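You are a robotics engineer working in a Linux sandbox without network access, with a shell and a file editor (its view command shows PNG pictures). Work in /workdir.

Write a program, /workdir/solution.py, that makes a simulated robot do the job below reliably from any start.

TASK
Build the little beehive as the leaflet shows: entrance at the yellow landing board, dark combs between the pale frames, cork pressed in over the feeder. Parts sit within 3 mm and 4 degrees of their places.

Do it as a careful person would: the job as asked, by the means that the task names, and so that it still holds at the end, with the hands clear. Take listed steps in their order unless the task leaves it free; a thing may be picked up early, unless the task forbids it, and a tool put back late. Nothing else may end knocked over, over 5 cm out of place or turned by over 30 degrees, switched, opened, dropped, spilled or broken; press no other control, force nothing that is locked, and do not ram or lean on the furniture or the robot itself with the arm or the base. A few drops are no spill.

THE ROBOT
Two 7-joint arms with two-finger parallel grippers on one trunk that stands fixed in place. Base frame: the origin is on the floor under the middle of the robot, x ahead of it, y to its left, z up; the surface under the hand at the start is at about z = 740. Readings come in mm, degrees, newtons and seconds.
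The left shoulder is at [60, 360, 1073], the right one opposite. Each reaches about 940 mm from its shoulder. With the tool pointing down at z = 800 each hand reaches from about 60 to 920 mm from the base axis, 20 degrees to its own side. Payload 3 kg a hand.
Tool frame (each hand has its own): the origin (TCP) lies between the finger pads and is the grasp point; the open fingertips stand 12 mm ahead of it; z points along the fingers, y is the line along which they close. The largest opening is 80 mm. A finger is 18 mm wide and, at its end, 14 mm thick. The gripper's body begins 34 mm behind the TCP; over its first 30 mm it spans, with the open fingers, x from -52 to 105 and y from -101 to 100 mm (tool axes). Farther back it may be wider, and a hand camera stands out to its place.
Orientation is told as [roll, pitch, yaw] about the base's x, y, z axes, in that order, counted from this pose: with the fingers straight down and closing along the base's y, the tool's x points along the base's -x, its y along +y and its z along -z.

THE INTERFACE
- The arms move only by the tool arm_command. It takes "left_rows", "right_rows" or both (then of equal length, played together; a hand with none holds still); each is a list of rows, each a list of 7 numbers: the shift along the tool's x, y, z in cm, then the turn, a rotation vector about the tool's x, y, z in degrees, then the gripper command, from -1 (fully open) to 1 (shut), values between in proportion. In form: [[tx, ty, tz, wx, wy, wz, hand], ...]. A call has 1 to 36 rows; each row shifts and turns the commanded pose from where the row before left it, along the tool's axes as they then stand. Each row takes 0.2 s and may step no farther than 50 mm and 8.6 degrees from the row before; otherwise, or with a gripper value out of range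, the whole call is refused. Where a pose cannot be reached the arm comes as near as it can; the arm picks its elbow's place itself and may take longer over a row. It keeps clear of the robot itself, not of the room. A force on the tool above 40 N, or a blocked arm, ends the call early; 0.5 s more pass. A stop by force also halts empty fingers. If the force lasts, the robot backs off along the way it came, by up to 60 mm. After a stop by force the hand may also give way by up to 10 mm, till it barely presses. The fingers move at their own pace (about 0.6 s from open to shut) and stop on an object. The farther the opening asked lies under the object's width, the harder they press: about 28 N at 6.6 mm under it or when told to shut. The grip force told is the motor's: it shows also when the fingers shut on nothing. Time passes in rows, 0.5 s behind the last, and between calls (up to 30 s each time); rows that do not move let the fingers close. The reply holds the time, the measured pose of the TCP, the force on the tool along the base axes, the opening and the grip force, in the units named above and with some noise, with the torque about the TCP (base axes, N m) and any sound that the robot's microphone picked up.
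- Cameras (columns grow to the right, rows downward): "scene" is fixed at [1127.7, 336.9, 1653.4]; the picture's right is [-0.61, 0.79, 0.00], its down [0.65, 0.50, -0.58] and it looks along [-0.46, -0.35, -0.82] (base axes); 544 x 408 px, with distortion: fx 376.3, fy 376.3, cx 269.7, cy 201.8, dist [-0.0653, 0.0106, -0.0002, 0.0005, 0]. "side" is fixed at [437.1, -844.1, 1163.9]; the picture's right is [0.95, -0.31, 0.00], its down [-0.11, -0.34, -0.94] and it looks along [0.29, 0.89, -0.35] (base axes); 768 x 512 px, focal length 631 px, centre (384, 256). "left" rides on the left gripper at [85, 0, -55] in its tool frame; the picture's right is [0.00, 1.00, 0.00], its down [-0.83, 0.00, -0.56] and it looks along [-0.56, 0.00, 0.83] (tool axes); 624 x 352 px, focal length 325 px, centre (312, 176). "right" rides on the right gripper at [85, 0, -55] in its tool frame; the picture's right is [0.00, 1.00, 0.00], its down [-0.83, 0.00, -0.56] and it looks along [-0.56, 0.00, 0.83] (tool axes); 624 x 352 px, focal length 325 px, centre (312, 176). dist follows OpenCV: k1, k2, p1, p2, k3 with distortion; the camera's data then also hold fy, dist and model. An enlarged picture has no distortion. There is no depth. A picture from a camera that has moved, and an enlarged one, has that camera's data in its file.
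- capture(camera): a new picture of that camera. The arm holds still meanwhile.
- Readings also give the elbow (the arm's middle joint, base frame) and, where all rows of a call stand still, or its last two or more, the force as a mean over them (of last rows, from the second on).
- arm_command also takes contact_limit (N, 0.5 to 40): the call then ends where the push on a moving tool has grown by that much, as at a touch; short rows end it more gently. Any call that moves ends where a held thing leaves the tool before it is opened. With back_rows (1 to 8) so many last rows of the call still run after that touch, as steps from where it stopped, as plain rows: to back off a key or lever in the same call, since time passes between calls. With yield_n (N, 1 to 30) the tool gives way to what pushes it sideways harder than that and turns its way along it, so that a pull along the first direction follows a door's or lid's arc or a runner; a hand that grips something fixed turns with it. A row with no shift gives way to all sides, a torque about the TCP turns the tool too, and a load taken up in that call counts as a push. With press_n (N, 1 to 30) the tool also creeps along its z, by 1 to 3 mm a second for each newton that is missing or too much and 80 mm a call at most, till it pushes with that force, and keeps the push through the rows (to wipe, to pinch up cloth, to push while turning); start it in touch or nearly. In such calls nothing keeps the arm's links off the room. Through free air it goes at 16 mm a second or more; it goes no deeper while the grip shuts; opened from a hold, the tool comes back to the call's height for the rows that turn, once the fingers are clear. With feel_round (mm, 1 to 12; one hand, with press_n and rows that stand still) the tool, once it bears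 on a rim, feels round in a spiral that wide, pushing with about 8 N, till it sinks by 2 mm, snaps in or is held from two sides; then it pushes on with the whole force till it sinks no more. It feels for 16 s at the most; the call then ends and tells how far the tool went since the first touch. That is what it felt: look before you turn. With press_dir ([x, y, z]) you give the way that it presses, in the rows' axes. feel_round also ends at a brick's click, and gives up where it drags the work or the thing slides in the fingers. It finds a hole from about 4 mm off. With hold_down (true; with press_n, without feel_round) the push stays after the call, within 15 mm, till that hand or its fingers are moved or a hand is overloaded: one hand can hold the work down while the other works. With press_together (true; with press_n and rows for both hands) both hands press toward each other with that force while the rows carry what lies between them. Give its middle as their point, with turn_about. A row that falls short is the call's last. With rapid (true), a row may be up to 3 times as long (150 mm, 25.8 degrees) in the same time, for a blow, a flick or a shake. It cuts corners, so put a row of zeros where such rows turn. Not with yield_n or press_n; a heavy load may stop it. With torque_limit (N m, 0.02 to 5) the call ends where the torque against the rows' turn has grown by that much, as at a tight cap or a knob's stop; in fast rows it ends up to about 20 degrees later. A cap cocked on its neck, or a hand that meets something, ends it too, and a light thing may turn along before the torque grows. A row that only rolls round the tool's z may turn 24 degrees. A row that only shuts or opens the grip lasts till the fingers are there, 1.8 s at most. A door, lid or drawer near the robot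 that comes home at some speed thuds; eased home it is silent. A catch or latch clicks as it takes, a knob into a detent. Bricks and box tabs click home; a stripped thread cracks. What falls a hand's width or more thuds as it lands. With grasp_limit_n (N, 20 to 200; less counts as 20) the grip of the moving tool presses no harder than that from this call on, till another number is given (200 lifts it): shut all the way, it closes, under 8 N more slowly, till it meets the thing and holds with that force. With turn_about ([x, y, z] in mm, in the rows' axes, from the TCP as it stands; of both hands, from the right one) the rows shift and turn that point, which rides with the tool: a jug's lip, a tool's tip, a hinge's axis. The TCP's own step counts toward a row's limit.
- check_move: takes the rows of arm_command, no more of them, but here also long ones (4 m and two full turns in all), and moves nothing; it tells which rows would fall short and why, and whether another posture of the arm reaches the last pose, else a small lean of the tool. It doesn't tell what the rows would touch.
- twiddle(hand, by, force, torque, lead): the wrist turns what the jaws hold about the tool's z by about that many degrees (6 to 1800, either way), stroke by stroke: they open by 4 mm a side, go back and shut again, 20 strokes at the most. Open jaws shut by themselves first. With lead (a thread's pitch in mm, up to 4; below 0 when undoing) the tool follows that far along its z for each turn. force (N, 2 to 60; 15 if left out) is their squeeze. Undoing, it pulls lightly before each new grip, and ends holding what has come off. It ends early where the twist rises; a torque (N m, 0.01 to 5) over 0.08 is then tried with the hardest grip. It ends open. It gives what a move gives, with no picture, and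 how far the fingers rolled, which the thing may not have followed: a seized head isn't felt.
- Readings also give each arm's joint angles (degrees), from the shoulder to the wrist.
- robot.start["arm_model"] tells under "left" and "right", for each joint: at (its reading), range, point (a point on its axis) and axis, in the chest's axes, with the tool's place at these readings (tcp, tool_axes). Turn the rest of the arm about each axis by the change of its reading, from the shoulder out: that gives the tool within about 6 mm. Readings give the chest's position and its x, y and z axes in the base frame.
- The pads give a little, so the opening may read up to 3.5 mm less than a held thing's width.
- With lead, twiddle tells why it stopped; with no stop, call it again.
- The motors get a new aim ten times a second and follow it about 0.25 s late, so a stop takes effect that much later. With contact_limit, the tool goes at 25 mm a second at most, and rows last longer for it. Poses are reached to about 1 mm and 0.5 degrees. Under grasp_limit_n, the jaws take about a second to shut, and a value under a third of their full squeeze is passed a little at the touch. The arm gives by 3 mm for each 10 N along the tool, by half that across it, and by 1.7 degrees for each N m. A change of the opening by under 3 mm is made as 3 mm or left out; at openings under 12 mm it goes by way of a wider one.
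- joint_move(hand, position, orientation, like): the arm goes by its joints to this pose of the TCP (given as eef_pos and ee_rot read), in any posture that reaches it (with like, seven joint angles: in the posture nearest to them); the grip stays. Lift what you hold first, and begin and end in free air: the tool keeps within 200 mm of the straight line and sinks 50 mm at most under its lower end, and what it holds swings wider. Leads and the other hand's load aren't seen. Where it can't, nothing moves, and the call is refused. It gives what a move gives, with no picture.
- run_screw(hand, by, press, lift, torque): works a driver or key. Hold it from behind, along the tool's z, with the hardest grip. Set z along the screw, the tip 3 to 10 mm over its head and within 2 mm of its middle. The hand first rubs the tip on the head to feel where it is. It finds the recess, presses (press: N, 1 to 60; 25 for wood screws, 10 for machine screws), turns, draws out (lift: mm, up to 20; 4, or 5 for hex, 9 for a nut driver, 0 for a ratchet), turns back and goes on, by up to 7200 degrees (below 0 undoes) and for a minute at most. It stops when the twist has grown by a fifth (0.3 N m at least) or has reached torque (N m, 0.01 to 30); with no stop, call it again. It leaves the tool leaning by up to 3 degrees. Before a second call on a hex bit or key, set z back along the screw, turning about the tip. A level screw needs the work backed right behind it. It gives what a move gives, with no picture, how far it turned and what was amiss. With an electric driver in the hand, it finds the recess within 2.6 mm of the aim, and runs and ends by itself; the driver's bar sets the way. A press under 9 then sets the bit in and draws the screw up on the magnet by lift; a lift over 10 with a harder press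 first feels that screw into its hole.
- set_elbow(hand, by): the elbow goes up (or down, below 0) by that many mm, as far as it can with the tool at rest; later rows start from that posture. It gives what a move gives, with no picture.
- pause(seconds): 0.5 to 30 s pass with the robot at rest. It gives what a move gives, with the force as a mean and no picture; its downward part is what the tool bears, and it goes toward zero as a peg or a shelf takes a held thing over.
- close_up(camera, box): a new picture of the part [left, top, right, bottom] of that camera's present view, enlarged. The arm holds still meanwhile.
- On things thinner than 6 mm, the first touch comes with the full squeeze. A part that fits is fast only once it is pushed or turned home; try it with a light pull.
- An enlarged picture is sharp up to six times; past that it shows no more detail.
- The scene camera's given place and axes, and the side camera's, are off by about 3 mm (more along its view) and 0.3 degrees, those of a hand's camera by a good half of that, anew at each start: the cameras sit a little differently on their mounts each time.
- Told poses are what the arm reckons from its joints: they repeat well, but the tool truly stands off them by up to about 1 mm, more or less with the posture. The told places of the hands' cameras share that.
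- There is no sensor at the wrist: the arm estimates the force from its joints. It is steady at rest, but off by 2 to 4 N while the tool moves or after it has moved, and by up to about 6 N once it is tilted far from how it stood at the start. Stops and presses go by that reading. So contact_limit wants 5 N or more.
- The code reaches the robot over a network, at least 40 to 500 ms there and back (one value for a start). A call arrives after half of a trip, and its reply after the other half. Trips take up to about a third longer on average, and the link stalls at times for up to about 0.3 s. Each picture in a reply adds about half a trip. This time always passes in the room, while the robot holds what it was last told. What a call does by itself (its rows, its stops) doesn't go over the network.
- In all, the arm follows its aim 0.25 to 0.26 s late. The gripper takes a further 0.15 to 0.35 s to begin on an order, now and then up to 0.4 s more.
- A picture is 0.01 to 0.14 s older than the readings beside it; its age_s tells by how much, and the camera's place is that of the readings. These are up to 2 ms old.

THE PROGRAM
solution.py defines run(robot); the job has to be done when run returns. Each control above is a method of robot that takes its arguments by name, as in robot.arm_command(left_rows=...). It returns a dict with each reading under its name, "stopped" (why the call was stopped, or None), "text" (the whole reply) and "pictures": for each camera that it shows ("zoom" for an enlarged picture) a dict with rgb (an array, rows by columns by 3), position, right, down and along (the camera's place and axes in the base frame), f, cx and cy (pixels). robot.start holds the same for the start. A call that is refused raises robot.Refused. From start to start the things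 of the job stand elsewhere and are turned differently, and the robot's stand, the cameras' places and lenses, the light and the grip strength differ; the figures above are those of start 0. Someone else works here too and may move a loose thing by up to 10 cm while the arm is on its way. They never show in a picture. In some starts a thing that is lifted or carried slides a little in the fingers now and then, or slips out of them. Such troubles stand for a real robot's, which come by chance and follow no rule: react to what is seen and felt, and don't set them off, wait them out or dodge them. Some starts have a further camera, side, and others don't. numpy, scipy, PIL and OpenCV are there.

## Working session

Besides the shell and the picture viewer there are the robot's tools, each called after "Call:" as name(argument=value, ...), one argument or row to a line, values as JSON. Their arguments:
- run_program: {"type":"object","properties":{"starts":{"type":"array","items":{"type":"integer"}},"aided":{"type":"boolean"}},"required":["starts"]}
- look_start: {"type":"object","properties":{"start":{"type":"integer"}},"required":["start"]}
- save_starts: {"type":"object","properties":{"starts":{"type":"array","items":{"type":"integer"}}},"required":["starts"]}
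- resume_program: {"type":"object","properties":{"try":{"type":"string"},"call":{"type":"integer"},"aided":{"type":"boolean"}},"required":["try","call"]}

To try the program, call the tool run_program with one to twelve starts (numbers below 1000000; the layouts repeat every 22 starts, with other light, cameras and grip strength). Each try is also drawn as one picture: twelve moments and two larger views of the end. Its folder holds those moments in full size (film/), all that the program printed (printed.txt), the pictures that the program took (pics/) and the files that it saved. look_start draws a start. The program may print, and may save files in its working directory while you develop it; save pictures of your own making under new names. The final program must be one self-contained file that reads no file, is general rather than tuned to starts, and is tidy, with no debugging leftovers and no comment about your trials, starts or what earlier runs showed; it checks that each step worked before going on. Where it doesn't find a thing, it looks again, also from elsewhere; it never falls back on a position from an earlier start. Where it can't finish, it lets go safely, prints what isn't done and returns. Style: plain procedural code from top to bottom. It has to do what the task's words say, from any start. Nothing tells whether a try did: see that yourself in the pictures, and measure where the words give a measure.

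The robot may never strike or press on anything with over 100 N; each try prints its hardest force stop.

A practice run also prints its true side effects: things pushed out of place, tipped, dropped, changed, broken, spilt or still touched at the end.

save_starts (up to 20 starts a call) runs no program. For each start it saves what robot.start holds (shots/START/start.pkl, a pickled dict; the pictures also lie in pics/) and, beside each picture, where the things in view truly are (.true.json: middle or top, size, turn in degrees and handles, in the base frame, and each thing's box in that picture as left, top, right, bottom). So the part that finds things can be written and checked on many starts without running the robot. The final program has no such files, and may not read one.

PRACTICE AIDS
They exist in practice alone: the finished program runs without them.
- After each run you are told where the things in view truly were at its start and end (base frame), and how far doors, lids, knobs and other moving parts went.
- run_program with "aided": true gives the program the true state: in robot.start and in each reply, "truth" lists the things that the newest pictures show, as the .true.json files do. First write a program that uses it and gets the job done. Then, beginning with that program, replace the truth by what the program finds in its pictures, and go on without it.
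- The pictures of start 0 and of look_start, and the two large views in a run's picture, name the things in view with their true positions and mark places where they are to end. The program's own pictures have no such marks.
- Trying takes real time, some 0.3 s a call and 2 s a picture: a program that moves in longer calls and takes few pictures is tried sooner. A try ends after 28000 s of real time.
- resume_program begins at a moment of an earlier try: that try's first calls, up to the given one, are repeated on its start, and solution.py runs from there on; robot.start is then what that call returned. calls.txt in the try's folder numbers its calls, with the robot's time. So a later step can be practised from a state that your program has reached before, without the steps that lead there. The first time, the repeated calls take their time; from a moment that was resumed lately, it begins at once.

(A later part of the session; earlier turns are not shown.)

```bash
cd /workdir && cat src/6_take.py src/8_steps.py
```

```text
# ---------------------------------------------------------------- taking a part

# Where the tool holds each kind of part (y, z in the part's axes), and how wide the part is there.
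HOLDS = {"long wall": (3.5, -20, 16), "entrance wall": (0, -18, 9), "vent wall": (0, -18, 9), "feeder": (0, 3, 23),
         "comb": (0, 3, 16), "pale frame": (0, 3, 16), "cover": (0, 25.5, 26), "cork": (0, 26, 30), "roof": (0, 78, 16)}
ROUND = ("cover", "cork")
PLAY = 16       # how much wider than the part the fingers open to go round it


def grasps(name):
    """The ways to hold a part: tool poses in its axes."""
    y, z, _ = HOLDS[kind(name)]
    ways = grid([0, -18, 18] if name == "cork" else [0], np.arange(0, 360, {"cork": 15, "cover": 90}.get(name, 180)))
    return np.array([pose((0, y, z), pitch=pitch, yaw=yaw) @ DOWN for pitch, yaw in ways])


def choose_grasp(side, name, goals):
    """The grasp that leaves the hand room and suits the wrist best, both here and at one of the goals."""
    options = []
    for grasp in grasps(name):
        T = places[name] @ grasp
        room = gap(apply(T, hand_points(HOLDS[kind(name)][2] + PLAY)), [name]).min()
        for goal in goals:
            ends = abs(wrist_turn(side, T)), abs(wrist_turn(side, goal @ grasp))
            options.append((max(ends) + 0.2 * min(ends) + 3 * lean(T) + 30 * max(0, 6 - room), room, grasp))
    _, room, grasp = min(options, key=lambda option: option[0])
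    trace("grasp", name, room, grasp)
    if room < -1:
        astray.add(name)
        raise Setback(f"there is no room for the hand at the {name}")
    return grasp


def close_on(robot, side, name, grasp, width):
    """Shuts the fingers, which are round the part, and eases it up. A part that lies askew comes straight as it rises."""
    hand, T, opening = hands[side], hands[side]["aim"], hands[side]["opening"]
    face = places[name][:3, :3] @ grasp[:3, 1]
    up = (0, 0, 1) - face[2] * face * (abs(face[2]) < 0.6 and name in WALLS + FRAMES)     # as out of a slot
    if not set_opening(robot, side, 0) or not width - 4 < hand["opening"] < opening - 3:
        mistaken.append((name, places[name]))
        set_opening(robot, side, opening + 2)
        move(robot, side, T @ shift(z=-40), step=10)
        raise Setback(f"the fingers missed the {name}")
    hand.update({"holds": name, "held": inv(grasp), "taken": inv(grasp), "taken at": T})
    rose = move(robot, side, shift(*28 * up) @ T, step=8, rest=0)
    if rose and hand["opening"] > width + 3:
        rose = move(robot, side, shift(*28 * up + (0, 0, 50)) @ T, step=8, rest=2)
    if not rose or hand["opening"] > width + 4:
        mistaken.append((name, T @ inv(grasp)))
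        move(robot, side, T, step=6, contact_limit=6)
        let_go(robot, side)
        astray.add(name)
        raise Setback(f"the {name} did not come up straight")


def take(robot, side, name, goals):
    """Picks a waiting part up, so that it can go to one of the goals."""
    width = HOLDS[kind(name)][2]
    hands[side]["grip"] = 1 - (width + PLAY) / 40
    for _ in range(4):
        grasp = choose_grasp(side, name, goals)
        T = places[name] @ grasp
        travel(robot, side, drawn_in(side, raised(T @ shift(z=T[2, 3] - CLEAR_Z), CLEAR_Z)))
        if not see_again(robot, side, name):
            continue
        above = drawn_in(side, places[name] @ grasp @ shift(z=-50), LONGEST + 2)
        if not (move(robot, side, above) and confirm(name, look(robot, side), known=True)):
            continue
        level(name)
        T, waited[name] = places[name] @ grasp, places[name]
        if move(robot, side, T @ shift(z=-35), T, step=8, contact_limit=12):
            close_on(robot, side, name, grasp, width)
            return travel(robot, side, drawn_in(side, raised(T, CLEAR_Z)))
        move(robot, side, above)
    astray.add(name)
    raise Setback(f"there is no way to the {name}")


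def let_go(robot, side, wider=12):
    hand = hands[side]
    hand["holds"] = None
    set_opening(robot, side, hand["opening"] + wider)
    move(robot, side, hand["aim"] @ shift(z=-30), step=10, rest=0)


def carry(side, T):
    """The tool pose that brings the held part to T."""
    return T @ inv(hands[side]["held"])


def set_aside(robot, side, name, seats=()):
    """Stands a part on a free spot of the table, well in from its near edge."""
    reach = shape_of(name)["bounds"][1]
    inside = grid(np.linspace(-reach[0], reach[0], 15), np.linspace(-reach[1], reach[1], 11), [8])
    options = []
    for x, y, yaw in grid(np.arange(580, 790, 20), np.arange(200, 680, 20) * SIGN[side], [0, 90, 180, 270]):
        T = pose((x, y, TABLE), yaw=yaw)
        points = apply(T, inside)
        room = min(gap(points, [name]).min(), (points[:, 0] - TABLE_X[0]).min() + 20,
                   (TABLE_Y[1] - abs(points[:, 1])).min() + 40)
        options.append((min(room, 50) - 0.05 * abs(x - 760) - 0.05 * abs(wrap(yaw - heading(places[name]))), T))
    goal = max(options, key=lambda option: option[0])[1]
    if not hands[side]["holds"]:
        take(robot, side, name, [goal])
    travel(robot, side, carry(side, shift(z=25) @ goal))
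    move(robot, side, carry(side, shift(z=-1) @ goal), step=3, contact_limit=6)
    let_go(robot, side)
    level(name)


# ---------------------------------------------------------------- sliding the hive

def square():
    """The heading next to the hive's at which it stands along the table's edge."""
    return 90 * np.sign(heading(places["floor"]))


def drags(xs, yaws, ignore):
    """Ways of the hive to such places and headings: the end, a merit for the room, the hive's poses, and the least gap."""
    start = np.r_[places["floor"][:2, 3], heading(places["floor"])]
    outline = shape_of("floor")["points"]
    outline = outline[outline[:, 2] < 20][::3] * (1, 1, 0) + (0, 0, 15)
    shares = np.linspace(0, 1, 13)[1:, None]
    for end in grid(xs, np.arange(-30, 61, 10), yaws):
        for bend in (1, 0.4, 2.5):
            way = start + (end - start) * shares ** np.array([1, bend, bend])
            poses = twist(np.c_[way[:, :2], np.full(12, TABLE), np.zeros((12, 2)), way[:, 2]])
            room = gap(apply(poses, outline), ["floor", *built, *ignore]).min(1)
            brink = max(0, TABLE_X[0] + 8 - apply(poses, grid(both(107), both(77), [0]))[..., 0].min())
            merit = 4 * min(room.min(), 12) + min(room[-1], 35) - 0.15 * abs(end[1] - 10) - (bend != 1) - 20 * brink
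            yield end, merit, poses, room.min()


def handles():
    """The grasps by which the hive can be drawn, as far as it is built, and how wide it is there."""
    walls = [built[name] for name in LONG_WALLS if name in built]
    if "cover" in built:
        spots, yaws, tilts, width = [built["cover"] @ shift(z=27)], range(0, 360, 90), [0, 10], 26
    elif walls:
        spots, yaws, tilts, width = [seat @ shift(z=4.5) for seat in walls], [0, 180], [0], 9
    else:
        spots, yaws, tilts, width = shifts(grid(both(95), both(65), [112])), both(90), range(0, 50, 10), 24
    return [spot @ pose(pitch=-tilt, yaw=yaw) @ DOWN for spot in spots for yaw, tilt in grid(yaws, tilts)], width


def over_handle(robot, side, turn):
    """Takes a hand over the grasp by which it best draws the hive and turns it so far. Gives that grasp and its width."""
    ways, width = handles()
    tools = places["floor"] @ np.array(ways)
    grasp = ways[np.argmin(lean(tools) + 3 * np.maximum(0, stretch(side, tools @ shift(z=-70)) - 690)
                           + 0.2 * abs(wrist_turn(side, tools) + turn / 2)
                           + 0.05 * norm(tools[:, :3, 3] - shoulder(side), axis=1))]
    hands[side]["grip"] = 1 - (width + 26) / 40
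    travel(robot, side, drawn_in(side, places["floor"] @ grasp @ shift(z=-140)))
    return grasp, width


def draw(robot, side, grasp, width, way):
    """Takes hold of the hive and slides it through the poses."""
    hand, T = hands[side], places["floor"] @ grasp
    there = move(robot, side, T @ shift(z=-50), T, step=8, contact_limit=12)
    try:
        if there and set_opening(robot, side, 0) and abs(hand["opening"] - width) < 4:
            hand.update(holds="floor", held=inv(grasp))
            move(robot, side, *(way @ grasp), step=9)
    finally:
        hand["holds"] = None
        astray.discard("floor")
        level("floor")
        move_hive(places["floor"])
        set_opening(robot, side, width + 26)
        move(robot, side, hand["aim"] @ shift(z=-50), step=15)
    if apart(places["floor"], way[-1])[0] > 15:
        raise Setback("the floor did not come along")


# ---------------------------------------------------------------- step 1: the floor

def overreach(floor):
    """By how much a hive at this pose stands too far off for an upright hand, too near the table's edge, or too askew."""
    over = {"left": np.r_[grid([0], both(62), [250]), grid(both(96), [0], [252])], "right": grid(both(64), [0], [256])}
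    farthest = max(stretch(side, shifts(apply(floor, points)) @ DOWN).max() for side, points in over.items())
    return max(farthest - LONGEST, TABLE_X[0] + 90 - floor[0, 3], abs(heading(floor) - square()) - 45)


def plan_drag(ignore):
    """The floor's poses on a clear way to a place where both hands reach all of it, and the least gap on that way."""
    options = []
    for end, merit, poses, room in drags([645, 665, 685], square() + np.array([-10, 0, 10]), ignore):
        merit -= 0.15 * abs(end[0] - 665) + 0.3 * abs(end[2] - square() + 10) + 5 * max(0, overreach(poses[-1]) + 12)
        options.append((merit, poses, room))
    return max(options, key=lambda option: option[0])[1:]


def draw_near(robot, side, name, seats=()):
    """Slides the hive to where it can be built."""
    if built:
        watch(robot, OTHER[side], 50, 58)
        view = look(robot, side)
        if not (see_hive(view) or find_hive(view)):
            raise Setback("the hive is not to be seen")
    grasp, width = over_handle(robot, side, square() - heading(places[name]))
    if not (built or see_again(robot, side, name) and move(robot, side, places[name] @ grasp @ shift(z=-50))
            and confirm(name, look(robot, side), known=True)):
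        raise Setback("the floor is not where it was")
    level(name)
    draw(robot, side, grasp, width, plan_drag([])[0])


def keep_in_reach(robot, side):
    """Has the other hand draw the hive back, if it has been moved out of reach."""
    if overreach(places["floor"]) > 0:
        travel(robot, side, pose((640, 480 * SIGN[side], CLEAR_Z + 30)) @ DOWN)
        attempt(robot, draw_near, OTHER[side], "floor")


def prepare_floor(robot):
    calibrate(robot, "left", "cover", (-140, -60, 30))
    travel(robot, "left", viewpoint("left", middle("cork"), 270, -30))
    if not confirm("cork", look(robot, "left")):
        locate(robot, "left", "cork")
    attempt(robot, set_aside, "left", "cover")
    if plan_drag([])[1] < 6 and plan_drag(["cork"])[1] > plan_drag([])[1]:
        attempt(robot, set_aside, "left", "cork")
    attempt(robot, draw_near, "left", "floor")
    calibrate(robot, "left", "floor", (60, 0, -70, -140))
    stand_back(robot, "left")
    calibrate(robot, "right", "floor", (-140, -70, 60, 0))


# ---------------------------------------------------------------- watching the hive

IN_HAND = np.array([10, 0.4, 10, 0.15, 8, 0.4])     # a flat part, which may slide between the pads
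BY_KNOB = np.array([3, 3, 5, 4, 4, 3])


def watch(robot, side, yaw, slant):
    """Sends the other hand to where its camera sees the hive and what this hand holds over it."""
    hands[OTHER[side]]["grip"] = -1.0
    goal = viewpoint(OTHER[side], apply(places["floor"], (0, 0, 150)), 500, yaw * SIGN[side], slant)
    if apart(goal, hands[OTHER[side]]["aim"])[0] > 30:
        travel(robot, OTHER[side], goal, TABLE + 340)


def measure(robot, side, name, likely, doubt, others):
    """Measures the hive, and a part in or over it, in pictures of both hands. Tells whether the part was seen.

    likely() gives the part's likeliest pose and others() those that it may have gone to, once the hive is measured.
    """
    corners = np.r_[apply(places["floor"], grid(both(107), both(77), [70, 125])),
                    apply(places[name], grid(*shape_of(name)["bounds"].T))]
    views = [look(robot, side), look_closely(robot, OTHER[side], corners)]
    eye_doubts = {side: EYE_DOUBT, OTHER[side]: 2 * EYE_DOUBT}
    if not see_hive(views[1]):
        found = find_hive(look(robot, OTHER[side]))
        raise Setback("the hive has moved" if found else "the hive is not to be seen")
    level("floor")
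    floor = places["floor"]
    move_hive(*fit_together(views, [("floor", floor, HIVE, floor)], (5, 4, 3, 2), eye_doubts))
    T, share = track(name, likely(), views, doubt, others(), places[name])
    if share > 0.4:
        hive, T = fit_together(views, [("floor", floor, HIVE, places["floor"]), (name, likely(), doubt, T)],
                               (3, 2, 1.5), eye_doubts)
        move_hive(hive)
        places[name] = T
    trace("measure", name, untwist(inv(likely()) @ T), share, "each", [edge_share(n, U, [v]) for n, U in ((name, T), ("floor", places["floor"])) for v in views], places["floor"])
    return share > 0.4


def see_held(robot, side):
    """Measures how the part sits in the fingers, where it may have slid or swung."""
    hand = hands[side]
    name = hand["holds"]
    if kind(name) == "long wall" and hand["opening"] < 12:      # the pads have left the rail
        hand["taken"][1, 3] = 0
    slides = grid(np.arange(-12, 13, 1.5), [0], np.arange(-6, 27, 1.5), [0], np.arange(-24, 25, 1.5), [0])
    if not measure(robot, side, name, lambda: hand["tool"] @ hand["taken"], BY_KNOB if name in ROUND else IN_HAND,
                   lambda: hand["tool"] @ twist(slides) @ hand["taken"]):
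        raise Setback(f"no clear view of the {name} in the hand")
    hand["held"] = inv(hand["tool"]) @ places[name]


def hover(robot, side, seat, height):
    """Brings the held part over its seat, and measures both the hive and how the part sits in the fingers."""
    for up in (height + 25, height):
        travel(robot, side, carry(side, places["floor"] @ shift(z=up) @ seat), CLEAR_Z + 20 if up > height else TABLE)
        see_held(robot, side)


def check_seat(robot, side, name, seat):
    """Looks whether a part that has been let go sits in its place."""
    astray.add(name)
    travel(robot, side, raised(hands[side]["aim"], CLEAR_Z + 30))
    places[name] = places["floor"] @ seat
    jams = grid([0], [0], np.arange(0, 100, 1.5), [0], np.arange(-9, 9.1, 1.5), [0])
    seen = measure(robot, side, name, lambda: places["floor"] @ seat, np.array([5, 5, 20, 0.7, 5, 3]),
                   lambda: places["floor"] @ seat @ twist(jams))
    trace("seat", name, off_seat(name, seat))
    if not seen or off_seat(name, seat) > 3.5:
        raise Setback(f"the {name} does not sit in its place")
    astray.discard(name)
    built[name] = seat


def settle(robot, side, T, tip):
    """Brings the held part to T, closely at its point tip."""
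    hand = hands[side]
    move(robot, side, carry(side, T), step=12, rest=2)
    for _ in range(3):
        miss = apply(T, tip) - apply(places[hand["holds"]], tip)
        if norm(miss) < 0.6:
            break
        move(robot, side, shift(*0.8 * miss) @ hand["aim"], rest=2)


def bring(robot, side, name, seats):
    """Sees to it that the hand holds the part, and gives the seat that suits the wrist best."""
    if not hands[side]["holds"]:
        take(robot, side, name, [places["floor"] @ seat for seat in seats])
    return min(seats, key=lambda seat: abs(wrist_turn(side, carry(side, places["floor"] @ seat))))


# ---------------------------------------------------------------- steps 2 to 7: walls and frames

def ease_in(robot, side, mouth, corner, stages, **options):
    """Works the held part into its opening by way of one lower corner. Tells whether it met no stop.

    With the part at mouth, that corner is level with the rim. A stage gives the corner's offsets toward its
    own end, toward its own face and upward, and the part's tilts toward that end and that face.
    """
    end, face = np.sign(corner[:2])

    def at(along, across, up, tip, tilt):
        return mouth @ pose(corner + (end * along, face * across, up), -face * tilt, end * tip) @ shift(*-corner)

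    settle(robot, side, at(*stages[0]), corner)
    error = shift(*(hands[side]["aim"] - carry(side, at(*stages[0])))[:3, 3] * 0.5)
    path = []
    for a, b in zip(np.array(stages[:-1], float), np.array(stages[1:], float)):
        count = int(np.ceil(abs((b - a) / (1, 1, 1.2, 0.6, 3)).max()))
        path += [error @ carry(side, at(*a + (b - a) * (k + 1) / count)) for k in range(count)]
        path += path[-1:]
    return follow(robot, side, path, **options)


def toward_shoulder(side, T):
    """The sign of a part's face that looks toward the shoulder."""
    return np.sign(T[:3, 1] @ (shoulder(side) - T[:3, 3]))


def fit_wall(robot, side, name, seats):
    watch(robot, side, 25 if name in LONG_WALLS else 60, 60)
    seat = bring(robot, side, name, seats)
    hover(robot, side, seat, 120)
    mouth = places["floor"] @ shift(z=105) @ seat
    corner = np.array([shape_of(name)["bounds"][1, 0], 4.5 * toward_shoulder(side, mouth), -105])
    tip = np.degrees(3 / corner[0])
    if not ease_in(robot, side, mouth, corner,
                   [(-2, -2, 4, tip, 25), (-2, -2, -2, tip, 25), (1.5, -2, -2, tip, 25), (1.2, -2, -2, 0, 25),
                    (1.0, 0.6, -2, 0, 25), (0.8, 1, -3, 0, 10), (0.5, 0.8, -6, 0, 0), (0.2, 0.3, -14, 0, 0)],
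                   contact_limit=10):
        raise Setback(f"the {name} met a post")
    see_held(robot, side)
    miss = untwist(inv(seat) @ in_hive(name))
    trace("entered", miss)
    if miss[2] > 96 or abs(miss[:2]).max() > 5:
        raise Setback(f"the {name} missed its grooves")
    move(robot, side, shift(z=-miss[2]) @ hands[side]["aim"], step=5, contact_limit=10)
    trace("down", untwist(inv(seat) @ in_hive(name)))
    if in_hive(name)[2, 3] > seat[2, 3] + 25:
        raise Setback(f"the {name} jammed in its grooves")
    let_go(robot, side)
    check_seat(robot, side, name, seat)


def fit_frame(robot, side, name, seats):
    watch(robot, side, 70, 52)
    seat = bring(robot, side, name, seats)
    hover(robot, side, seat, 112)
    if not move(robot, side, carry(side, places["floor"] @ shift(z=29) @ seat), step=5, contact_limit=8):
        raise Setback(f"the {name} met something in the hive")
    see_held(robot, side)
    inward = -np.sign(seat[0, 3] * seat[0, 1]) * (name == "feeder")
    across = 1.2 * abs(inward)
    ease_in(robot, side, places["floor"] @ shift(z=19) @ seat, np.array([60.5, 1e-3 * (inward or 1), -10]),
            [(-1.5, across, 4, 2.5, 0), (-1.5, across, -2.5, 2.5, 0), (0.8, across, -2.5, 2.5, 0),
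             (0.8, across, -3.5, 0, 0), (0.2, across, -7, 0, 0)], contact_limit=8)
    see_held(robot, side)
    miss = untwist(inv(seat) @ in_hive(name))
    trace("entered", miss)
    if miss[2] > 16 or abs(miss[:2]).max() > 5 or abs(miss[4]) > 2.5:
        raise Setback(f"the {name} did not go between the walls")
    let_go(robot, side, 4.5)
    check_seat(robot, side, name, seat)


# ---------------------------------------------------------------- steps 8 to 10: cover, cork and roof

def fit_lid(robot, side, name, seats):
    height = {"cover": 6, "roof": 18}[name]     # how far the lid goes down into or over the hive
    watch(robot, side, 50, 58)
    seat = bring(robot, side, name, seats)
    hover(robot, side, seat, height + 10)
    settle(robot, side, places["floor"] @ shift(z=height + 3) @ seat, np.zeros(3))
    move(robot, side, shift(z=-height - 4) @ hands[side]["aim"], step=1.5, contact_limit=7)
    trace("down", untwist(inv(seat) @ in_hive(name)))
    if in_hive(name)[2, 3] > seat[2, 3] + 4:
        raise Setback(f"the {name} did not go down")
    let_go(robot, side)
    check_seat(robot, side, name, seat)


def press_home(robot, side, T):
    """Presses with shut fingers at T, harder and harder. Tells whether something snapped in."""
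    move(robot, side, shift(z=6) @ T, step=10)
    for depth in range(6, 34, 3):
        went = move(robot, side, shift(z=-depth) @ T, step=1, rest=3)
        snapped = "snap" in hands[side]["heard"]
        if snapped or not went:
            break
    move(robot, side, shift(z=30) @ T, step=10)
    return snapped


def set_cork_in(robot, side, name, seats):
    hand = hands[side]
    watch(robot, side, 50, 58)
    seat = bring(robot, side, name, seats)
    travel(robot, side, carry(side, places["floor"] @ shift(z=69) @ seat))
    for up in (23, 8):
        see_held(robot, side)
        hole = apply(fit("cover", places["cover"], [look(robot, side)], HIVE)[0], (64, 0, 12))
        move(robot, side, shift(*hole + (0, 0, up) - places[name][:3, 3]) @ hand["aim"], rest=2)
    settle(robot, side, shift(*hole + (0, 0, 2) - places[name][:3, 3]) @ places[name], np.zeros(3))
    move(robot, side, shift(z=-14) @ hand["aim"], step=1, contact_limit=8)
    trace("cork", places[name][:3, 3] - hole, hand["force"])
    if places[name][2, 3] > hole[2] - 5:
        raise Setback("the cork missed its hole")
    let_go(robot, side)
    places[name] = shift(*hole - (0, 0, 11))


def fit_cork(robot, side, name, seats):
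    if hands[side]["holds"] or off_seat(name, seats[0]) > 5:
        set_cork_in(robot, side, name, seats)
    astray.add(name)
    yaw, hole = -45 * SIGN[side], apply(places[name], (0, 0, 11))
    on_top = pose(hole + (0, 0, 26.5), yaw=yaw) @ DOWN
    set_opening(robot, side, 0)
    travel(robot, side, shift(z=20) @ on_top)
    if not press_home(robot, side, on_top) and not press_home(robot, side, on_top):
        print("The cork has had the hardest push, but was not heard to snap in.")
    set_opening(robot, side, 60)
    travel(robot, side, viewpoint(side, hole, 200, yaw, 55))
    places[name], share = fit(name, places["floor"] @ seats[0], [look(robot, side)], np.array([3, 3, 5, 1, 1, 0.01]))
    trace("seat", name, off_seat(name, seats[0]), share)
    if share < SURE or off_seat(name, seats[0]) > 3:
        raise Setback("the cork does not sit in its hole")
    astray.discard(name)
    built[name] = seats[0]


# ---------------------------------------------------------------- the whole job

def steps():
    """The leaflet's steps from the second on: how, with which hand, which part, and its seats in the floor's axes."""
    walls = sorted(LONG_WALLS, key=lambda name: places[name][0, 3])
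    grooves = sorted([pose((0, -66, 125)), pose((0, 66, 125), yaw=180)], key=lambda seat: (places["floor"] @ seat)[0, 3])
    return [*((fit_wall, "left", name, [seat]) for name, seat in zip(walls, grooves)),
            *((fit_wall, "left", name, [pose((x, 0, 125), yaw=yaw) for yaw in both(90)])
              for name, x in (("entrance wall", -96), ("vent wall", 96))),
            *((fit_frame, "right", name, [pose((x, 0, 116), yaw=yaw) for yaw in both(90)])
              for name, x in zip(FRAMES, (64, 0, -32, 32, -64))),
            (fit_lid, "left", "cover", [pose((0, 0, 119))]),
            (fit_cork, "left", "cork", [pose((64, 0, 120), yaw=yaw) for yaw in range(0, 360, 30)]),
            (fit_lid, "right", "roof", [pose((0, 0, 113), yaw=yaw) for yaw in (0, 180)])]


def build(robot):
    stand_back(robot, "left")
    survey(robot, "right", ["roof"] + FRAMES)
    stand_back(robot, "right")
    survey(robot, "left", ["cover", "floor"] + WALLS + ["cork"])
    note_stand("frame stand", FRAMES)
    note_stand("wall stand", WALLS)
    prepare_floor(robot)
    for step in steps():
        attempt(robot, *step)


def run(robot):
    for side in SIGN:
        hands[side] = {"mount": np.zeros(6), "gain": np.ones(3), "calibrated": False, "grip": -1.0, "holds": None, "failed": [],
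                       "arm": arm_of(robot.start, side)}
    note(robot.start)
    for hand in hands.values():
        hand["aim"] = hand["tool"]
    try:
        build(robot)
    except (GiveUp, Setback, robot.Refused) as trouble:
        print(f"Stopped: {trouble}")
    for side in SIGN:
        try:
            put_away(robot, side)
            stand_back(robot, side)
        except (GiveUp, Setback, robot.Refused) as trouble:
            print(f"The {side} arm is not back: {trouble}")
    undone = [name for name in PARTS if name not in built]
    print("Not fitted: " + ", ".join(undone) if undone else "The hive is built.")
```

```bash
cd /workdir && cat src/7_recover.py
```

```text
# ---------------------------------------------------------------- getting a fallen part back

def pinch(axis, width, xs, ys, zs):
    """Places where the fingers can close on a part along one of its axes."""
    turn = {"x": pose(yaw=90), "y": np.eye(4), "z": pose(roll=90)}[axis]
    return [(shift(*point) @ turn, width) for point in grid(xs, ys, zs)]


def frame_pinches(width):
    """By its faces, or by a lug of its top bar."""
    return (pinch("y", width, [-20, 20], [0], [-8, -81]) + pinch("y", width, both(42), [0], [-12, -45, -81])
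            + pinch("z", 10, both(61), [0], [-5]))


SHORT_WALL_PINCHES = pinch("y", 9, both(45), [0], [-13, -52, -85]) + pinch("y", 9, [0], [0], [-13, -86])
PINCHES = {"long wall": (pinch("y", 16, [-74, -32, 32, 74], [3.5], [-20]) + pinch("y", 9, [-75, -30, 30, 75], [0], [-91])
                         + pinch("y", 9, both(75), [0], [-55]) + pinch("z", 22, [-48, -16, 16, 48], [9], [-20])),
           "entrance wall": SHORT_WALL_PINCHES + pinch("x", 36.5, both(40.25), [0], [-106.3]), "vent wall": SHORT_WALL_PINCHES,
           "feeder": frame_pinches(24), "comb": frame_pinches(15.6),
           "pale frame": frame_pinches(15.6) + pinch("z", 10, [-25, 0, 25], both(6.2), [-5]),
           "cover": (pinch("x", 26, [0], [0], [26]) + pinch("y", 26, [0], [0], [26])
                     + pinch("z", 6, both(97), [-50, 0, 50], [9]) + pinch("z", 6, [-70, 0, 70], both(72), [9])),
           "cork": ([(pose((0, 0, z), yaw=yaw), 30) for z, yaw in grid([13, 19], np.arange(0, 180, 15))]
                    + pinch("z", 25, [0], [0], [12.5])),
           "roof": pinch("y", 16, [-100, -50, 0, 50, 100], [0], [74])}
sought = []         # parts whose recovery waits till another is out of the way
TOO_HARD = 300      # the cost above which a way is not tried
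EDGE_LINE = TABLE_X[0] + 23     # a flat part whose middle is here can be taken by what overhangs the table

# The fingers may go round a part askew, as it will turn to the pads when they shut. An entry gives the tool's turn,
# how much wider than the part the fingers open, and a price.
ENTRIES = [(pose(roll=roll, yaw=yaw), share * (PLAY + 0.3 * np.hypot(roll, yaw)), 2.5 * np.hypot(roll, yaw) + 70 * (1 - share))
           for roll, yaw, share in grid([0, -10, 10, -22, 22, -36, 36], [0, -22, 22], [1, 0.5])]
ENTRIES.sort(key=lambda entry: entry[2])


def entry_costs(side, name, grasps, width, entry):
    """For each grasp of a part where it lies: what it costs to get there, endlessly much if the hand would meet something."""
    askew, play, price = entry
    tools, points, chart = places[name] @ grasps @ askew, hand_points(width + play), relief([name], 2)
    sound = np.flatnonzero(lean(tools) < 100)
    for ground, back in ((chart, 0), (chart, 20), (chart, 40), (relief([], 2), 60)):
        sound = sound[height_over(ground, apply(tools[sound], points - (0, 0, back))).min(1) > 1]
    around = apply(grasps[sound] @ askew, np.r_[points, points - (0, 0, 15)])
    sound = sound[np.all([(around @ planes[:, :3].T - planes[:, 3]).max(2).min(1) > 1
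                          for planes in shape_of(name)["solids"]], axis=0)]
    costs = np.full(len(grasps), np.inf)
    costs[sound] = price + effort(side, tools[sound])
    return costs


def proper_grasps(name):
    """The grasps with which a part can go to its seat, and a price for each."""
    slides = np.zeros((1, 3)) if name in ROUND else grid([0, -15, 15, -30, 30], [0], [0, 6 if name in WALLS else 4])
    return (shifts(slides)[:, None] @ grasps(name)).reshape(-1, 4, 4), np.repeat(abs(slides) @ (1, 1, 3), len(grasps(name)))


def proper_grasp(side, name, seats):
    """A grasp of the part as it lies with which it can go straight to a seat, its width and the entry, if there is one."""
    (options, prices), width = proper_grasps(name), HOLDS[kind(name)][2]
    entries = [entry for entry in ENTRIES if name not in ROUND or np.allclose(entry[0], np.eye(4))]     # round things stay askew
    costs = prices + [entry_costs(side, name, options, width, entry) for entry in entries]
    if seats:
        costs += np.min([effort(side, places["floor"] @ seat @ options) for seat in seats], axis=0)
    entry, best = np.unravel_index(costs.argmin(), costs.shape)
    trace("proper", costs.min(), options[best], *entries[entry])
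    return (options[best], width, entries[entry]) if costs.min() < TOO_HARD else None


def seize(robot, side, name, grasp, width, entry):
    """Takes a part that lies anyhow, by the given grasp."""
    hand, T = hands[side], places[name] @ grasp @ entry[0]
    hand["failed"].append(T)
    hand["grip"] = 1 - (width + entry[1]) / 40
    reach(robot, side, T @ shift(z=-60), T, drawn_in(side, shift(z=60) @ T))
    if not move(robot, side, T @ shift(z=-32), step=5, rest=2, contact_limit=8):
        raise Setback(f"the hand met something on its way to the {name}")
    miss = (T @ shift(z=-32) - hand["tool"])[:3, 3]
    if not move(robot, side, shift(*0.7 * miss) @ T, step=3, contact_limit=7):
        short = apart(hand["tool"], T)[0]
        move(robot, side, hand["aim"] @ shift(z=-1 if short < 4 else -50), step=10)
        if short >= 4:
            raise Setback(f"the hand met something at the {name}")
    close_on(robot, side, name, grasp, width)
    rise(robot, side, CLEAR_Z + 40, step=25)
    hand["failed"].pop()


def rests(name):
    """The ways in which a part stands firmly by itself: its pose on the table, and what it costs to go on from there."""
    ups = [((0, 0, 1), 0)]
    if name == "cork":
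        ups += [((*way, 0), 90) for way in ring(1, sides=12)]
    return [(stood(name, shift(*-shape_of(name)["bounds"].mean(0)), up), price) for up, price in ups]


def release_for(side, name, grasp, width):
    """The best tool pose at which to stand down a part that is held by the grasp, and its cost."""
    spots = twist(grid(np.arange(580, 820, 25), np.arange(140, 670, 30) * SIGN[side], [0], [0], [0], np.arange(0, 360, 30)))
    best, charts = (np.inf, None), [relief([name], margin) for margin in (4, 20, 50)]
    for rest, price in rests(name):
        if lean(rest @ grasp) > 95 or price > best[0]:
            continue
        points = apply(spots @ rest, shape_of(name)["points"][::3])
        cramped = [(points[..., 2] - height_over(chart, points) != TABLE).any(1) for chart in charts]
        tools = spots @ rest @ grasp
        hand = np.concatenate([hand_points(width + PLAY) - (0, 0, back) for back in (0, 50)])
        free = np.flatnonzero(~cramped[0] & (points[..., 0].min(1) > TABLE_X[0] + 10))
        free = free[height_over(charts[0], apply(tools[free], hand)).min(1) > 2]
        cost = (price + effort(side, tools[free]) + 25 * np.sum(cramped, axis=0)[free]
                + 0.7 * np.maximum(0, 650 - points[free, :, 0].min(1))
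                + 0.2 * np.maximum(0, 200 - abs(tools[free, 1, 3] - middle(name)[1])))
        if cost.min(initial=np.inf) < best[0]:
            best = cost.min(), tools[free][cost.argmin()]
    return best


def second_grasps(name, grasp, width):
    """The proper grasps, priced by the room that they leave to a hand which has the part by the given grasp."""
    options, prices = proper_grasps(name)
    points = hand_points(HOLDS[kind(name)][2] + PLAY)
    points = apply(inv(grasp) @ options, np.r_[points, points - (0, 0, 30)])
    room = np.min([(points @ planes[:, :3].T - planes[:, 3]).max(2).min(1)
                   for planes in hand_solids(width + PLAY) + CAMERA_SOLIDS], axis=0)
    return options, np.where(room > 15, prices + 2 * np.maximum(0, 45 - room), np.inf)


def makeshift(side, name):
    """A pinch of the part as it lies, its width and the entry, if there is one from which the part can be got upright.

    Also gives where to stand the part down, unless it is better passed to the other hand.
    """
    ways = np.array([pose(pitch=pitch) @ pose(yaw=yaw) @ shift(z=-back)
                     for pitch, yaw, back in grid(np.arange(0, 360, 7.5), (0, 180), (0, 3, 6, 9))])
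    passing = 50 if name not in ("cork", "roof") and hands[OTHER[side]]["calibrated"] else np.inf
    standing, best = rests(name), (TOO_HARD, None)
    for entry in ENTRIES:
        options = []
        for place, width in PINCHES[kind(name)]:
            prices = entry_costs(side, name, place @ ways, width, entry)
            prices += 4 * norm(ways[:, :3, 3], axis=1) + 0.1 * norm(place[:2, 3])
            for price, grasp in zip(prices[prices < best[0]], place @ ways[prices < best[0]]):
                passed = price + passing + second_grasps(name, grasp, width)[1].min()
                best = min(best, (passed, (grasp, width, entry, None)), key=lambda way: way[0])
                options += [(price + more + 0.8 * lean(rest @ grasp), price, grasp, width)
                            for rest, more in standing if lean(rest @ grasp) < 95]
        for least, price, grasp, width in sorted(options, key=lambda option: option[0])[:10]:
            if least < best[0]:
                cost, release = release_for(side, name, grasp, width)
                best = min(best, (price + cost, (grasp, width, entry, release)), key=lambda way: way[0])
        if best[0] < 130 + entry[2]:
            break
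    trace("makeshift", best[0], *((best[1][0], *best[1][2], best[1][3]) if best[1] else ()))
    return best[1]


def meeting(side):
    """Where a hand is to hold out its part, and the grasp by which the other hand is to take it."""
    hand, count = hands[side], 20000
    name, dice = hand["holds"], np.random.default_rng(len(hand["failed"]))
    options, prices = second_grasps(name, inv(hand["held"]), hand["opening"])
    chosen, centres = dice.integers(len(options), size=count), dice.uniform((600, -60, 1040), (720, 60, 1100), (count, 3))
    parts = (shifts(centres) @ turns(Rotation.random(count, dice).as_rotvec(degrees=True))
             @ shift(*-shape_of(name)["bounds"].mean(0)))
    tools = {side: parts @ inv(hand["held"]), OTHER[side]: parts @ options[chosen]}
    leverage = abs(np.cross(centres - tools[side][:, :3, 3], tools[side][:, :3, 1])[:, 2])
    prices = prices[chosen] + 0.3 * leverage
    for each, T in tools.items():
        prices += 60 * T[:, 1, 2] * SIGN[each] + 40 * np.maximum(0, -T[:, 0, 2]) + 2 * np.maximum(0, lean(T) - 85)
    best = np.argsort(prices)[:250]
    prices = prices[best] + sum(effort(each, T[best]) for each, T in tools.items())
    if prices.min() > TOO_HARD:
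        raise Setback(f"the hands cannot meet at the {name}")
    trace("meeting", prices.min(), *(T[best[prices.argmin()]] @ DOWN for T in tools.values()), options[chosen[best[prices.argmin()]]])
    return tools[side][best[prices.argmin()]], options[chosen[best[prices.argmin()]]]


def hand_over(robot, side):
    """Passes the held part to the other hand, which takes it by a proper grasp."""
    giver, other, taker = hands[side], OTHER[side], hands[OTHER[side]]
    name = giver["holds"]
    width = HOLDS[kind(name)][2]
    swings = twist(grid(np.arange(-6, 7, 2), [0], np.arange(-6, 7, 2), [0], np.arange(-50, 51, 1.5), [0]))
    for _ in range(4):
        T, grasp = meeting(side)
        before = T @ giver["held"] @ grasp @ shift(z=-80)
        giver["failed"].append(T)
        taker["grip"] = 1 - (width + PLAY) / 40
        reach(robot, other, shift(y=-130 * SIGN[side]) @ before)
        reach(robot, side, shift(y=130 * SIGN[side]) @ T)
        if move(robot, side, T, step=25) and move(robot, other, before, step=25):
            was = places[name]
            seen, share = track(name, was, [look(robot, other)], LOOSE / 2, giver["tool"] @ swings @ giver["held"])
            trace("offered", untwist(inv(was) @ seen), share)
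            if share > SURE:
                giver["held"], goal = inv(giver["tool"]) @ seen, seen @ grasp
            if (share > SURE and apart(was, seen)[1] < 10 and move(robot, other, goal @ shift(z=-32), step=10, rest=2)
                    and move(robot, other, goal, step=4, contact_limit=7)):
                set_opening(robot, other, 0)
                if abs(taker["opening"] - width) < 4:
                    break
                set_opening(robot, other, width + PLAY)
        move(robot, other, before, shift(y=-130 * SIGN[side]) @ before, step=20)
        move(robot, side, shift(y=130 * SIGN[side]) @ T, step=20)
    else:
        raise Setback(f"the {name} did not pass to the other hand")
    taker.update({"holds": name, "held": inv(grasp), "taken": inv(grasp), "taken at": giver["taken at"] @ giver["held"] @ grasp})
    let_go(robot, side, PLAY)
    move(robot, side, shift(y=130 * SIGN[side]) @ T @ shift(z=-50), step=20)
    move(robot, other, shift(y=-130 * SIGN[side]) @ goal, step=20)
    straighten(robot, side)


def stand_down(robot, side, release):
    """Sets the held part on the table with the tool about at release, and lets it go."""
    hands[side]["failed"].append(release)
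    reach(robot, side, shift(z=40) @ release, release, release @ shift(z=-50))
    if move(robot, side, shift(z=6) @ release, step=5, rest=0, contact_limit=7):
        move(robot, side, shift(z=-10) @ release, step=1.5, contact_limit=5)
    move(robot, side, shift(z=0.3) @ hands[side]["tool"], rest=2)
    let_go(robot, side, PLAY)
    move(robot, side, hands[side]["aim"] @ shift(z=-25), step=10, rest=0)
    hands[side]["failed"].pop()


def put_away(robot, side):
    """Stands the part that a hand holds on a free spot of the table, or else where it came from."""
    hand = hands[side]
    for tries in range(6):
        if hand["holds"]:
            astray.add(hand["holds"])
            release = release_for(side, hand["holds"], inv(hand["held"]), hand["opening"])[1]
            try:
                stand_down(robot, side, hand["taken at"] if release is None or tries > 3 else release)
            except Setback as setback:
                print(f"Setback: {setback}")
    if hand["holds"]:
        raise GiveUp(f"there is no way to put the {hand['holds']} down")


def slide_ways(side, name, chart):
    """Ways to slide a part till it overhangs the table's edge, the best first: rows of motions, and their lengths."""
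    dice, centre, count = np.random.default_rng(len(hands[side]["failed"])), middle(name), 3000
    ys, leads, rolls = grid(np.arange(60, 640, 15) * SIGN[side], (-30, -15, 0, 15, 30), both(90)).T
    ends = (shifts(np.c_[np.full(len(ys), TABLE_X[0] - 15), ys, np.full(len(ys), TABLE)]) @ turns(np.outer(leads, (0, 0, 1)))
            @ pose(pitch=-90) @ turns(np.outer(rolls, (0, 0, 1))) @ DOWN)
    prices = effort(side, ends) + 0.5 * abs(leads)
    chosen, turn = dice.choice(np.flatnonzero(prices < np.inf), count), dice.normal(0, 30, count) * dice.integers(0, 3, count)
    corners = apply(turns(np.outer(turn, (0, 0, 1))), apply(places[name], grid(*shape_of(name)["bounds"].T)) - centre)
    foremost = corners[np.arange(count), corners[..., 0].argmin(1)]
    goals = np.c_[np.maximum(EDGE_LINE, TABLE_X[0] - 45 - foremost[:, 0]) - centre[0],
                  ys[chosen] - 0.7 * foremost[:, 1] - centre[1], turn]
    vias = goals * dice.random((count, 3)) + dice.normal(size=goals.shape) * (60, 60, 20) * dice.integers(0, 2, (count, 1))
    vias[:count // 5] = goals[:count // 5] / 2
    shares = np.linspace(0, 1, 13)[1:, None]
    ways = np.concatenate([vias[:, None] * shares, vias[:, None] + (goals - vias)[:, None] * shares], 1)
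    motions = twist(np.insert(ways, [2, 2, 2], 0, axis=2) + (*centre, 0, 0, 0)) @ shift(*-centre)
    points = apply(motions @ places[name], shape_of(name)["points"][::7])
    height = height_over(chart, points)
    steps = norm(np.diff(ways, axis=1, prepend=0), axis=2)
    blocked = (height < -3).sum(2) + 0.1 * (points[..., 2] - height > TABLE + 1).sum(2)
    cost = prices[chosen] + 0.2 * abs(turn) + (steps * (0.1 + 0.6 * blocked)).sum(1)
    cost[((ways[..., 0] + centre[0]).min(1) < min(EDGE_LINE, centre[0]) - 1) | (norm(goals, axis=1) < 20)] = np.inf
    best = np.argsort(cost)[:60]
    trace("ways", cost[best[0]], goals[best[0]], vias[best[0]], blocked[best[0]])
    return motions[best], steps[best].cumsum(1)


def touches_on(name, opening):
    """Tool poses with both fingertips on the upper face of a wall or frame, and how poor each is."""
    T, bounds = places[name], shape_of(name)["bounds"]
    face = T @ shift(0, np.sign(T[2, 1]) * -bounds[0, 1], bounds[0, 2] / 2)
    x, z, yaw, pitch = grid([0, -12, 12, -35, 35], [0, -12, 12, -30, 30], np.arange(0, 360, 22.5), [0, -20, 20, -38, 38]).T
    touches = (shifts(apply(face, np.c_[x, 0 * x, z])) @ turns(np.outer(yaw, (0, 0, 1))) @ turns(np.outer(pitch, (0, 1, 0)))
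               @ DOWN @ shift(z=-12))
    tips = apply(touches, grid([0], both(opening / 2 + 4), [12]))
    drops = (tips - face[:3, 3]) @ face[:3, 1] / face[2, 1]
    under = apply(inv(face), tips - drops[..., None] * (0, 0, 1))[..., [0, 2]]
    on_face = (abs(under) < (bounds[1, 0] - 10 * (name in FRAMES) - 3, -bounds[0, 2] / 2 - 3)).all((1, 2))
    touches = shifts(np.outer(9 * np.sin(np.radians(abs(pitch))) - drops.min(1), (0, 0, 1))) @ touches
    return touches[on_face], (np.hypot(x, z) + 3 * np.ptp(drops, axis=1) + 0.4 * abs(pitch))[on_face]


def plan_slide(side, name):
    """For a way to the table's edge: the fingers' opening, the tool's poses along its first stretch, and what the part sweeps."""
    chart, slope = relief([name], 4), angle_of(abs(places[name][2, 1]))
    if name not in WALLS + FRAMES or slope > 55 or middle(name)[2] > TABLE + 70:
        return None
    most = 260 if slope < 8 and middle(name)[2] < TABLE + 16 else 70
    starts = {}
    for opening in (80, 30):
        touches, prices = touches_on(name, opening)
        clear = np.flatnonzero(height_over(chart, apply(touches, hand_points(opening))).min(1) > -1)
        prices = prices[clear] + effort(side, touches[clear])
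        best = np.argsort(prices)[:min(150, np.sum(prices < TOO_HARD))]
        starts[opening] = touches[clear[best]], prices[best]
    for motions, lengths in zip(*slide_ways(side, name, chart)):
        count, options = max(1, np.sum(lengths <= most)), []
        for opening, (touches, prices) in starts.items():
            tools = np.r_[[np.eye(4)], motions[:count]][:, None] @ touches
            sound = (stretch(side, tools) < LONGEST - 4) & (abs(wrist_turn(side, tools)) < 155)
            sound &= height_over(chart, apply(tools, hand_points(opening))).min(2) > -1
            sound &= apply(tools, grid([0], both(opening / 2), [12]))[..., 0].min(2) > TABLE_X[0]
            poor = prices + (opening < 80) * (10 + abs(heading(motions[count - 1])))
            options += [(200 * lengths[far - 1] / lengths[count - 1] - poor[k], opening, tools[:far + 1, k])
                        for k, far in enumerate(sound.cumprod(0).sum(0) - 1)
                        if far > 0 and lengths[far - 1] >= min(25, lengths[count - 1])]
        if options:
            return *max(options, key=lambda option: option[0])[1:], apply(motions @ places[name], shape_of(name)["points"])
    return None


def slide(robot, side, name, opening, tools):
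    """Presses the open fingertips on a wall or frame and slides it, briskly enough for them not to creep on it."""
    hand = hands[side]
    trace("slide", opening, tools[0], tools[-1])
    hand["grip"] = 1 - opening / 40
    hand["failed"].append(tools[0])
    reach(robot, side, shift(z=35) @ tools[0], *tools[::-4][::-1])
    move(robot, side, shift(z=4) @ tools[0], step=6, contact_limit=7)
    tools = tools @ inv(tools[0]) @ hand["aim"]
    fine = [T for A, B in zip(tools, tools[1:]) for T in line(A, B, 1, 0.7)]
    path = [tools[0]] * 8
    for T, onward in zip(fine, fine[1:]):
        if max(np.divide(apart(path[-1], onward), (13, 8.4))) > 1 and len(path) < 33:
            path.append(T)
    path += [T] * 2 if len(path) < 33 else path[-1:] * 2
    follow(robot, side, path, press_n=12, press_dir=(-path[0][2, :3]).tolist())
    move(robot, side, shift(z=45) @ hand["aim"], step=10, rest=2)
    hand["aim"], places[name] = hand["tool"], path[-1] @ inv(path[0]) @ places[name]
    hand["failed"].pop()


def plan_nudge(side, name, yaws):
    """The tool's pose behind a part and the way to push it: that one of the headings which leads to the most room."""
    dice, count = np.random.default_rng(len(hands[side]["failed"])), 6000
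    points, chart, whole = apply(places[name], shape_of(name)["points"]), relief([name], 2), relief([], 2)
    ways = turns(grid([0], [0], yaws))[:, :3, 0]
    crowding = np.array([400 * np.mean([height_over(chart, points + ahead * way) < -3 for ahead in (20, 40)])
                         + 100 * np.mean(height_over(relief([name], 60), points + 40 * way) < -3)
                         + 0.5 * abs(middle(name)[0] + 40 * way[0] - 700) for way in ways])
    for _ in range(6):
        chosen = dice.integers(len(ways), size=20 * count)
        tips = dice.choice(points, len(chosen)) + dice.uniform((-6, -6, -9), (6, 6, -5), (len(chosen), 3)) - 21 * ways[chosen]
        free = np.flatnonzero(height_over(relief([], 8), tips) > 1)[:count]
        chosen, tips = chosen[free], tips[free]
        leans = 8 * dice.integers(-5, 6, (len(free), 3)) * (dice.random((len(free), 3)) < (0.6, 1, 0))
        tools = (shifts(tips) @ turns(np.outer(np.take(yaws, chosen), (0, 0, 1))) @ turns(leans)
                 @ turns(np.outer(30 * dice.integers(12, size=len(free)), (0, 0, 1))) @ DOWN @ shift(z=-12))
        prices = crowding[chosen] + abs(np.cross(tips - middle(name), ways[chosen])[:, 2]) + 0.5 * lean(tools)
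        best = np.argsort(prices)
        for ground, ahead in ((whole, 0), (chart, 20), (chart, 40), (chart, 55)):
            best = best[height_over(ground, apply(tools[best], hand_points(0)) + ahead * ways[chosen[best], None]).min(1) > 1]
        prices = prices[best[:100]] + effort(side, tools[best[:100]])
        trace("nudges", prices.min(initial=np.inf))
        if prices.min(initial=np.inf) < TOO_HARD:
            return tools[best[prices.argmin()]], ways[chosen[best[prices.argmin()]]]
    return None


def nudge(robot, side, T, way, length=55):
    """Pushes with the shut fingers from T."""
    trace("nudge", T, way)
    hands[side]["grip"] = 1.0
    hands[side]["failed"].append(T)
    reach(robot, side, shift(z=40) @ T, T)
    if move(robot, side, T, step=5, contact_limit=7):
        move(robot, side, shift(*length * way) @ T, step=4, contact_limit=10)
    move(robot, side, shift(*(0, 0, 45) - 4 * way) @ hands[side]["aim"], step=10)


def way_out(name):
    """For a part that lies flat on the hive's floor: the best heading to push it out, and how far it may go without falling."""
    points, loose = apply(places[name], shape_of(name)["points"]), set(places) - {"floor", *built}
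    chart, options = relief(loose, 0), []
    for yaw in direction(places[name][:3, 0]) + np.arange(0, 360, 90):
        steps = np.outer(np.arange(0, 300, 5), pose(yaw=yaw)[:3, 0])
        borne = abs(height_over(chart, (*middle(name)[:2], TABLE + 19) + steps)) < 2
        if not borne[0] or abs(places[name][2, 1]) < 0.9 or middle(name)[2] > TABLE + 45:
            return None
        steps = steps[:max(1, borne.argmin() - 3)]
        blocked = np.sum(gap(points + steps[:, None], loose) < -3)
        options.append((20 * blocked + len(steps) + 0.5 * abs(wrap(yaw - 180)), yaw, norm(steps[-1])))
    trace("way out", np.array(options).ravel())
    return min(options)[1:]


def push_out(robot, side, name, yaw, length):
    """Turns the hive till a part's way out leads over the table's edge, or else pushes the part along that way."""
    was = places["floor"]
    goal = square() + np.clip(heading(was) + wrap(180 - yaw) - square(), -75, 75)
    way = max(drags(np.arange(615, 690, 10), [goal], [name]), key=lambda drag: drag[1] - drag[0][0])[2]
    trace("push out", way[-1], length)
    if abs(goal - heading(was)) > 15 or was[0, 3] - way[-1][0, 3] > 15:
        draw(robot, side, *over_handle(robot, side, goal - heading(was)), way)
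        places[name] = places["floor"] @ inv(was) @ places[name]
    elif length > 10 and (push := plan_nudge(side, name, [yaw])):
        nudge(robot, side, *push, min(55, length + 10))
    else:
        raise GiveUp(f"the {name} cannot be got out of the hive")


def hindrance(side, name, points, within):
    """The loose part that comes nearest to the points, if it is within that distance and there is room for it elsewhere."""
    gaps = {other: gap(points, set(places) - {other}).min() for other in PARTS if other not in [name, *built, *sought]}
    for other in sorted(gaps, key=gaps.get):
        if gaps[other] < within and release_for(side, other, grasps(other)[0], HOLDS[kind(other)][2])[0] < TOO_HARD:
            return other
    return None


def clear_away(robot, side, name, seats=()):
    stand_back(robot, OTHER[side])
    if not hands[side]["holds"]:
        take(robot, side, name, [places[name]])
    put_away(robot, side)


def shift_about(robot, side, name, tries):
    """Does something toward a grasp of a part that offers none."""
    if name in WALLS + FRAMES and (out := way_out(name)):
        return push_out(robot, side, name, *out)
    way, yaws = plan_slide(side, name), direction(places[name][:3, 0]) + np.arange(0, 360, 22.5)
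    other = hindrance(side, name, *((way[2], 0) if way else (apply(places[name], shape_of(name)["points"]), 45)))
    trace("hindrance", other)
    if not way and (tries < 2 or not other) and (push := plan_nudge(side, name, yaws)):
        nudge(robot, side, *push)
    elif other:
        sought.append(name)
        attempt(robot, clear_away, nearer_hand(side, middle(other)), other)
        sought.pop()
    elif way:
        slide(robot, side, name, *way[:2])
    else:
        raise GiveUp(f"the {name} lies where it cannot be taken")


def recover(robot, side, name, seats):
    """Gets a part that lies astray into a hand, unless it is in its seat. Gives that hand."""
    if name == "floor":
        raise GiveUp("the floor is not to be found")
    for hand in hands.values():
        hand["failed"] = []
    for tries in range(25):
        try:
            for each in SIGN:
                put_away(robot, each)
            rise(robot, side, step=20)
            side = locate(robot, side, name, seats)
            seat = min(seats, key=lambda seat: off_seat(name, seat), default=None)
            if seats and off_seat(name, seat) < 2.5:
                if name != "cork":      # which is still to be pressed
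                    built[name] = seat
                break
            if way := proper_grasp(side, name, seats):
                seize(robot, side, name, *way)
                break
            if way := makeshift(side, name):
                seize(robot, side, name, *way[:3])
                if way[3] is None:
                    hand_over(robot, side)
                    side = OTHER[side]
                    break
                stand_down(robot, side, way[3])
            else:
                shift_about(robot, side, name, tries)
        except Setback as setback:
            print(f"Setback: {setback}")
    else:
        raise GiveUp(f"the {name} could not be got back")
    astray.discard(name)
    straighten(robot, side)
    return side


def attempt(robot, step, side, name, seats=()):
    """Does a step with a part, and begins it anew after a setback; after several, with a fresh grasp."""
    for again in range(10):
        try:
            if again and name not in astray:
                rise(robot, side, step=12)
            if again == 5:
                put_away(robot, side)
            if name in astray:
                side = recover(robot, side, name, seats)
            if seats:
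                keep_in_reach(robot, side)
            if name not in built:
                step(robot, side, name, seats)
            return
        except Setback as setback:
            print(f"Setback: {setback}")
    raise GiveUp(f"the {name} gave too many setbacks")
```

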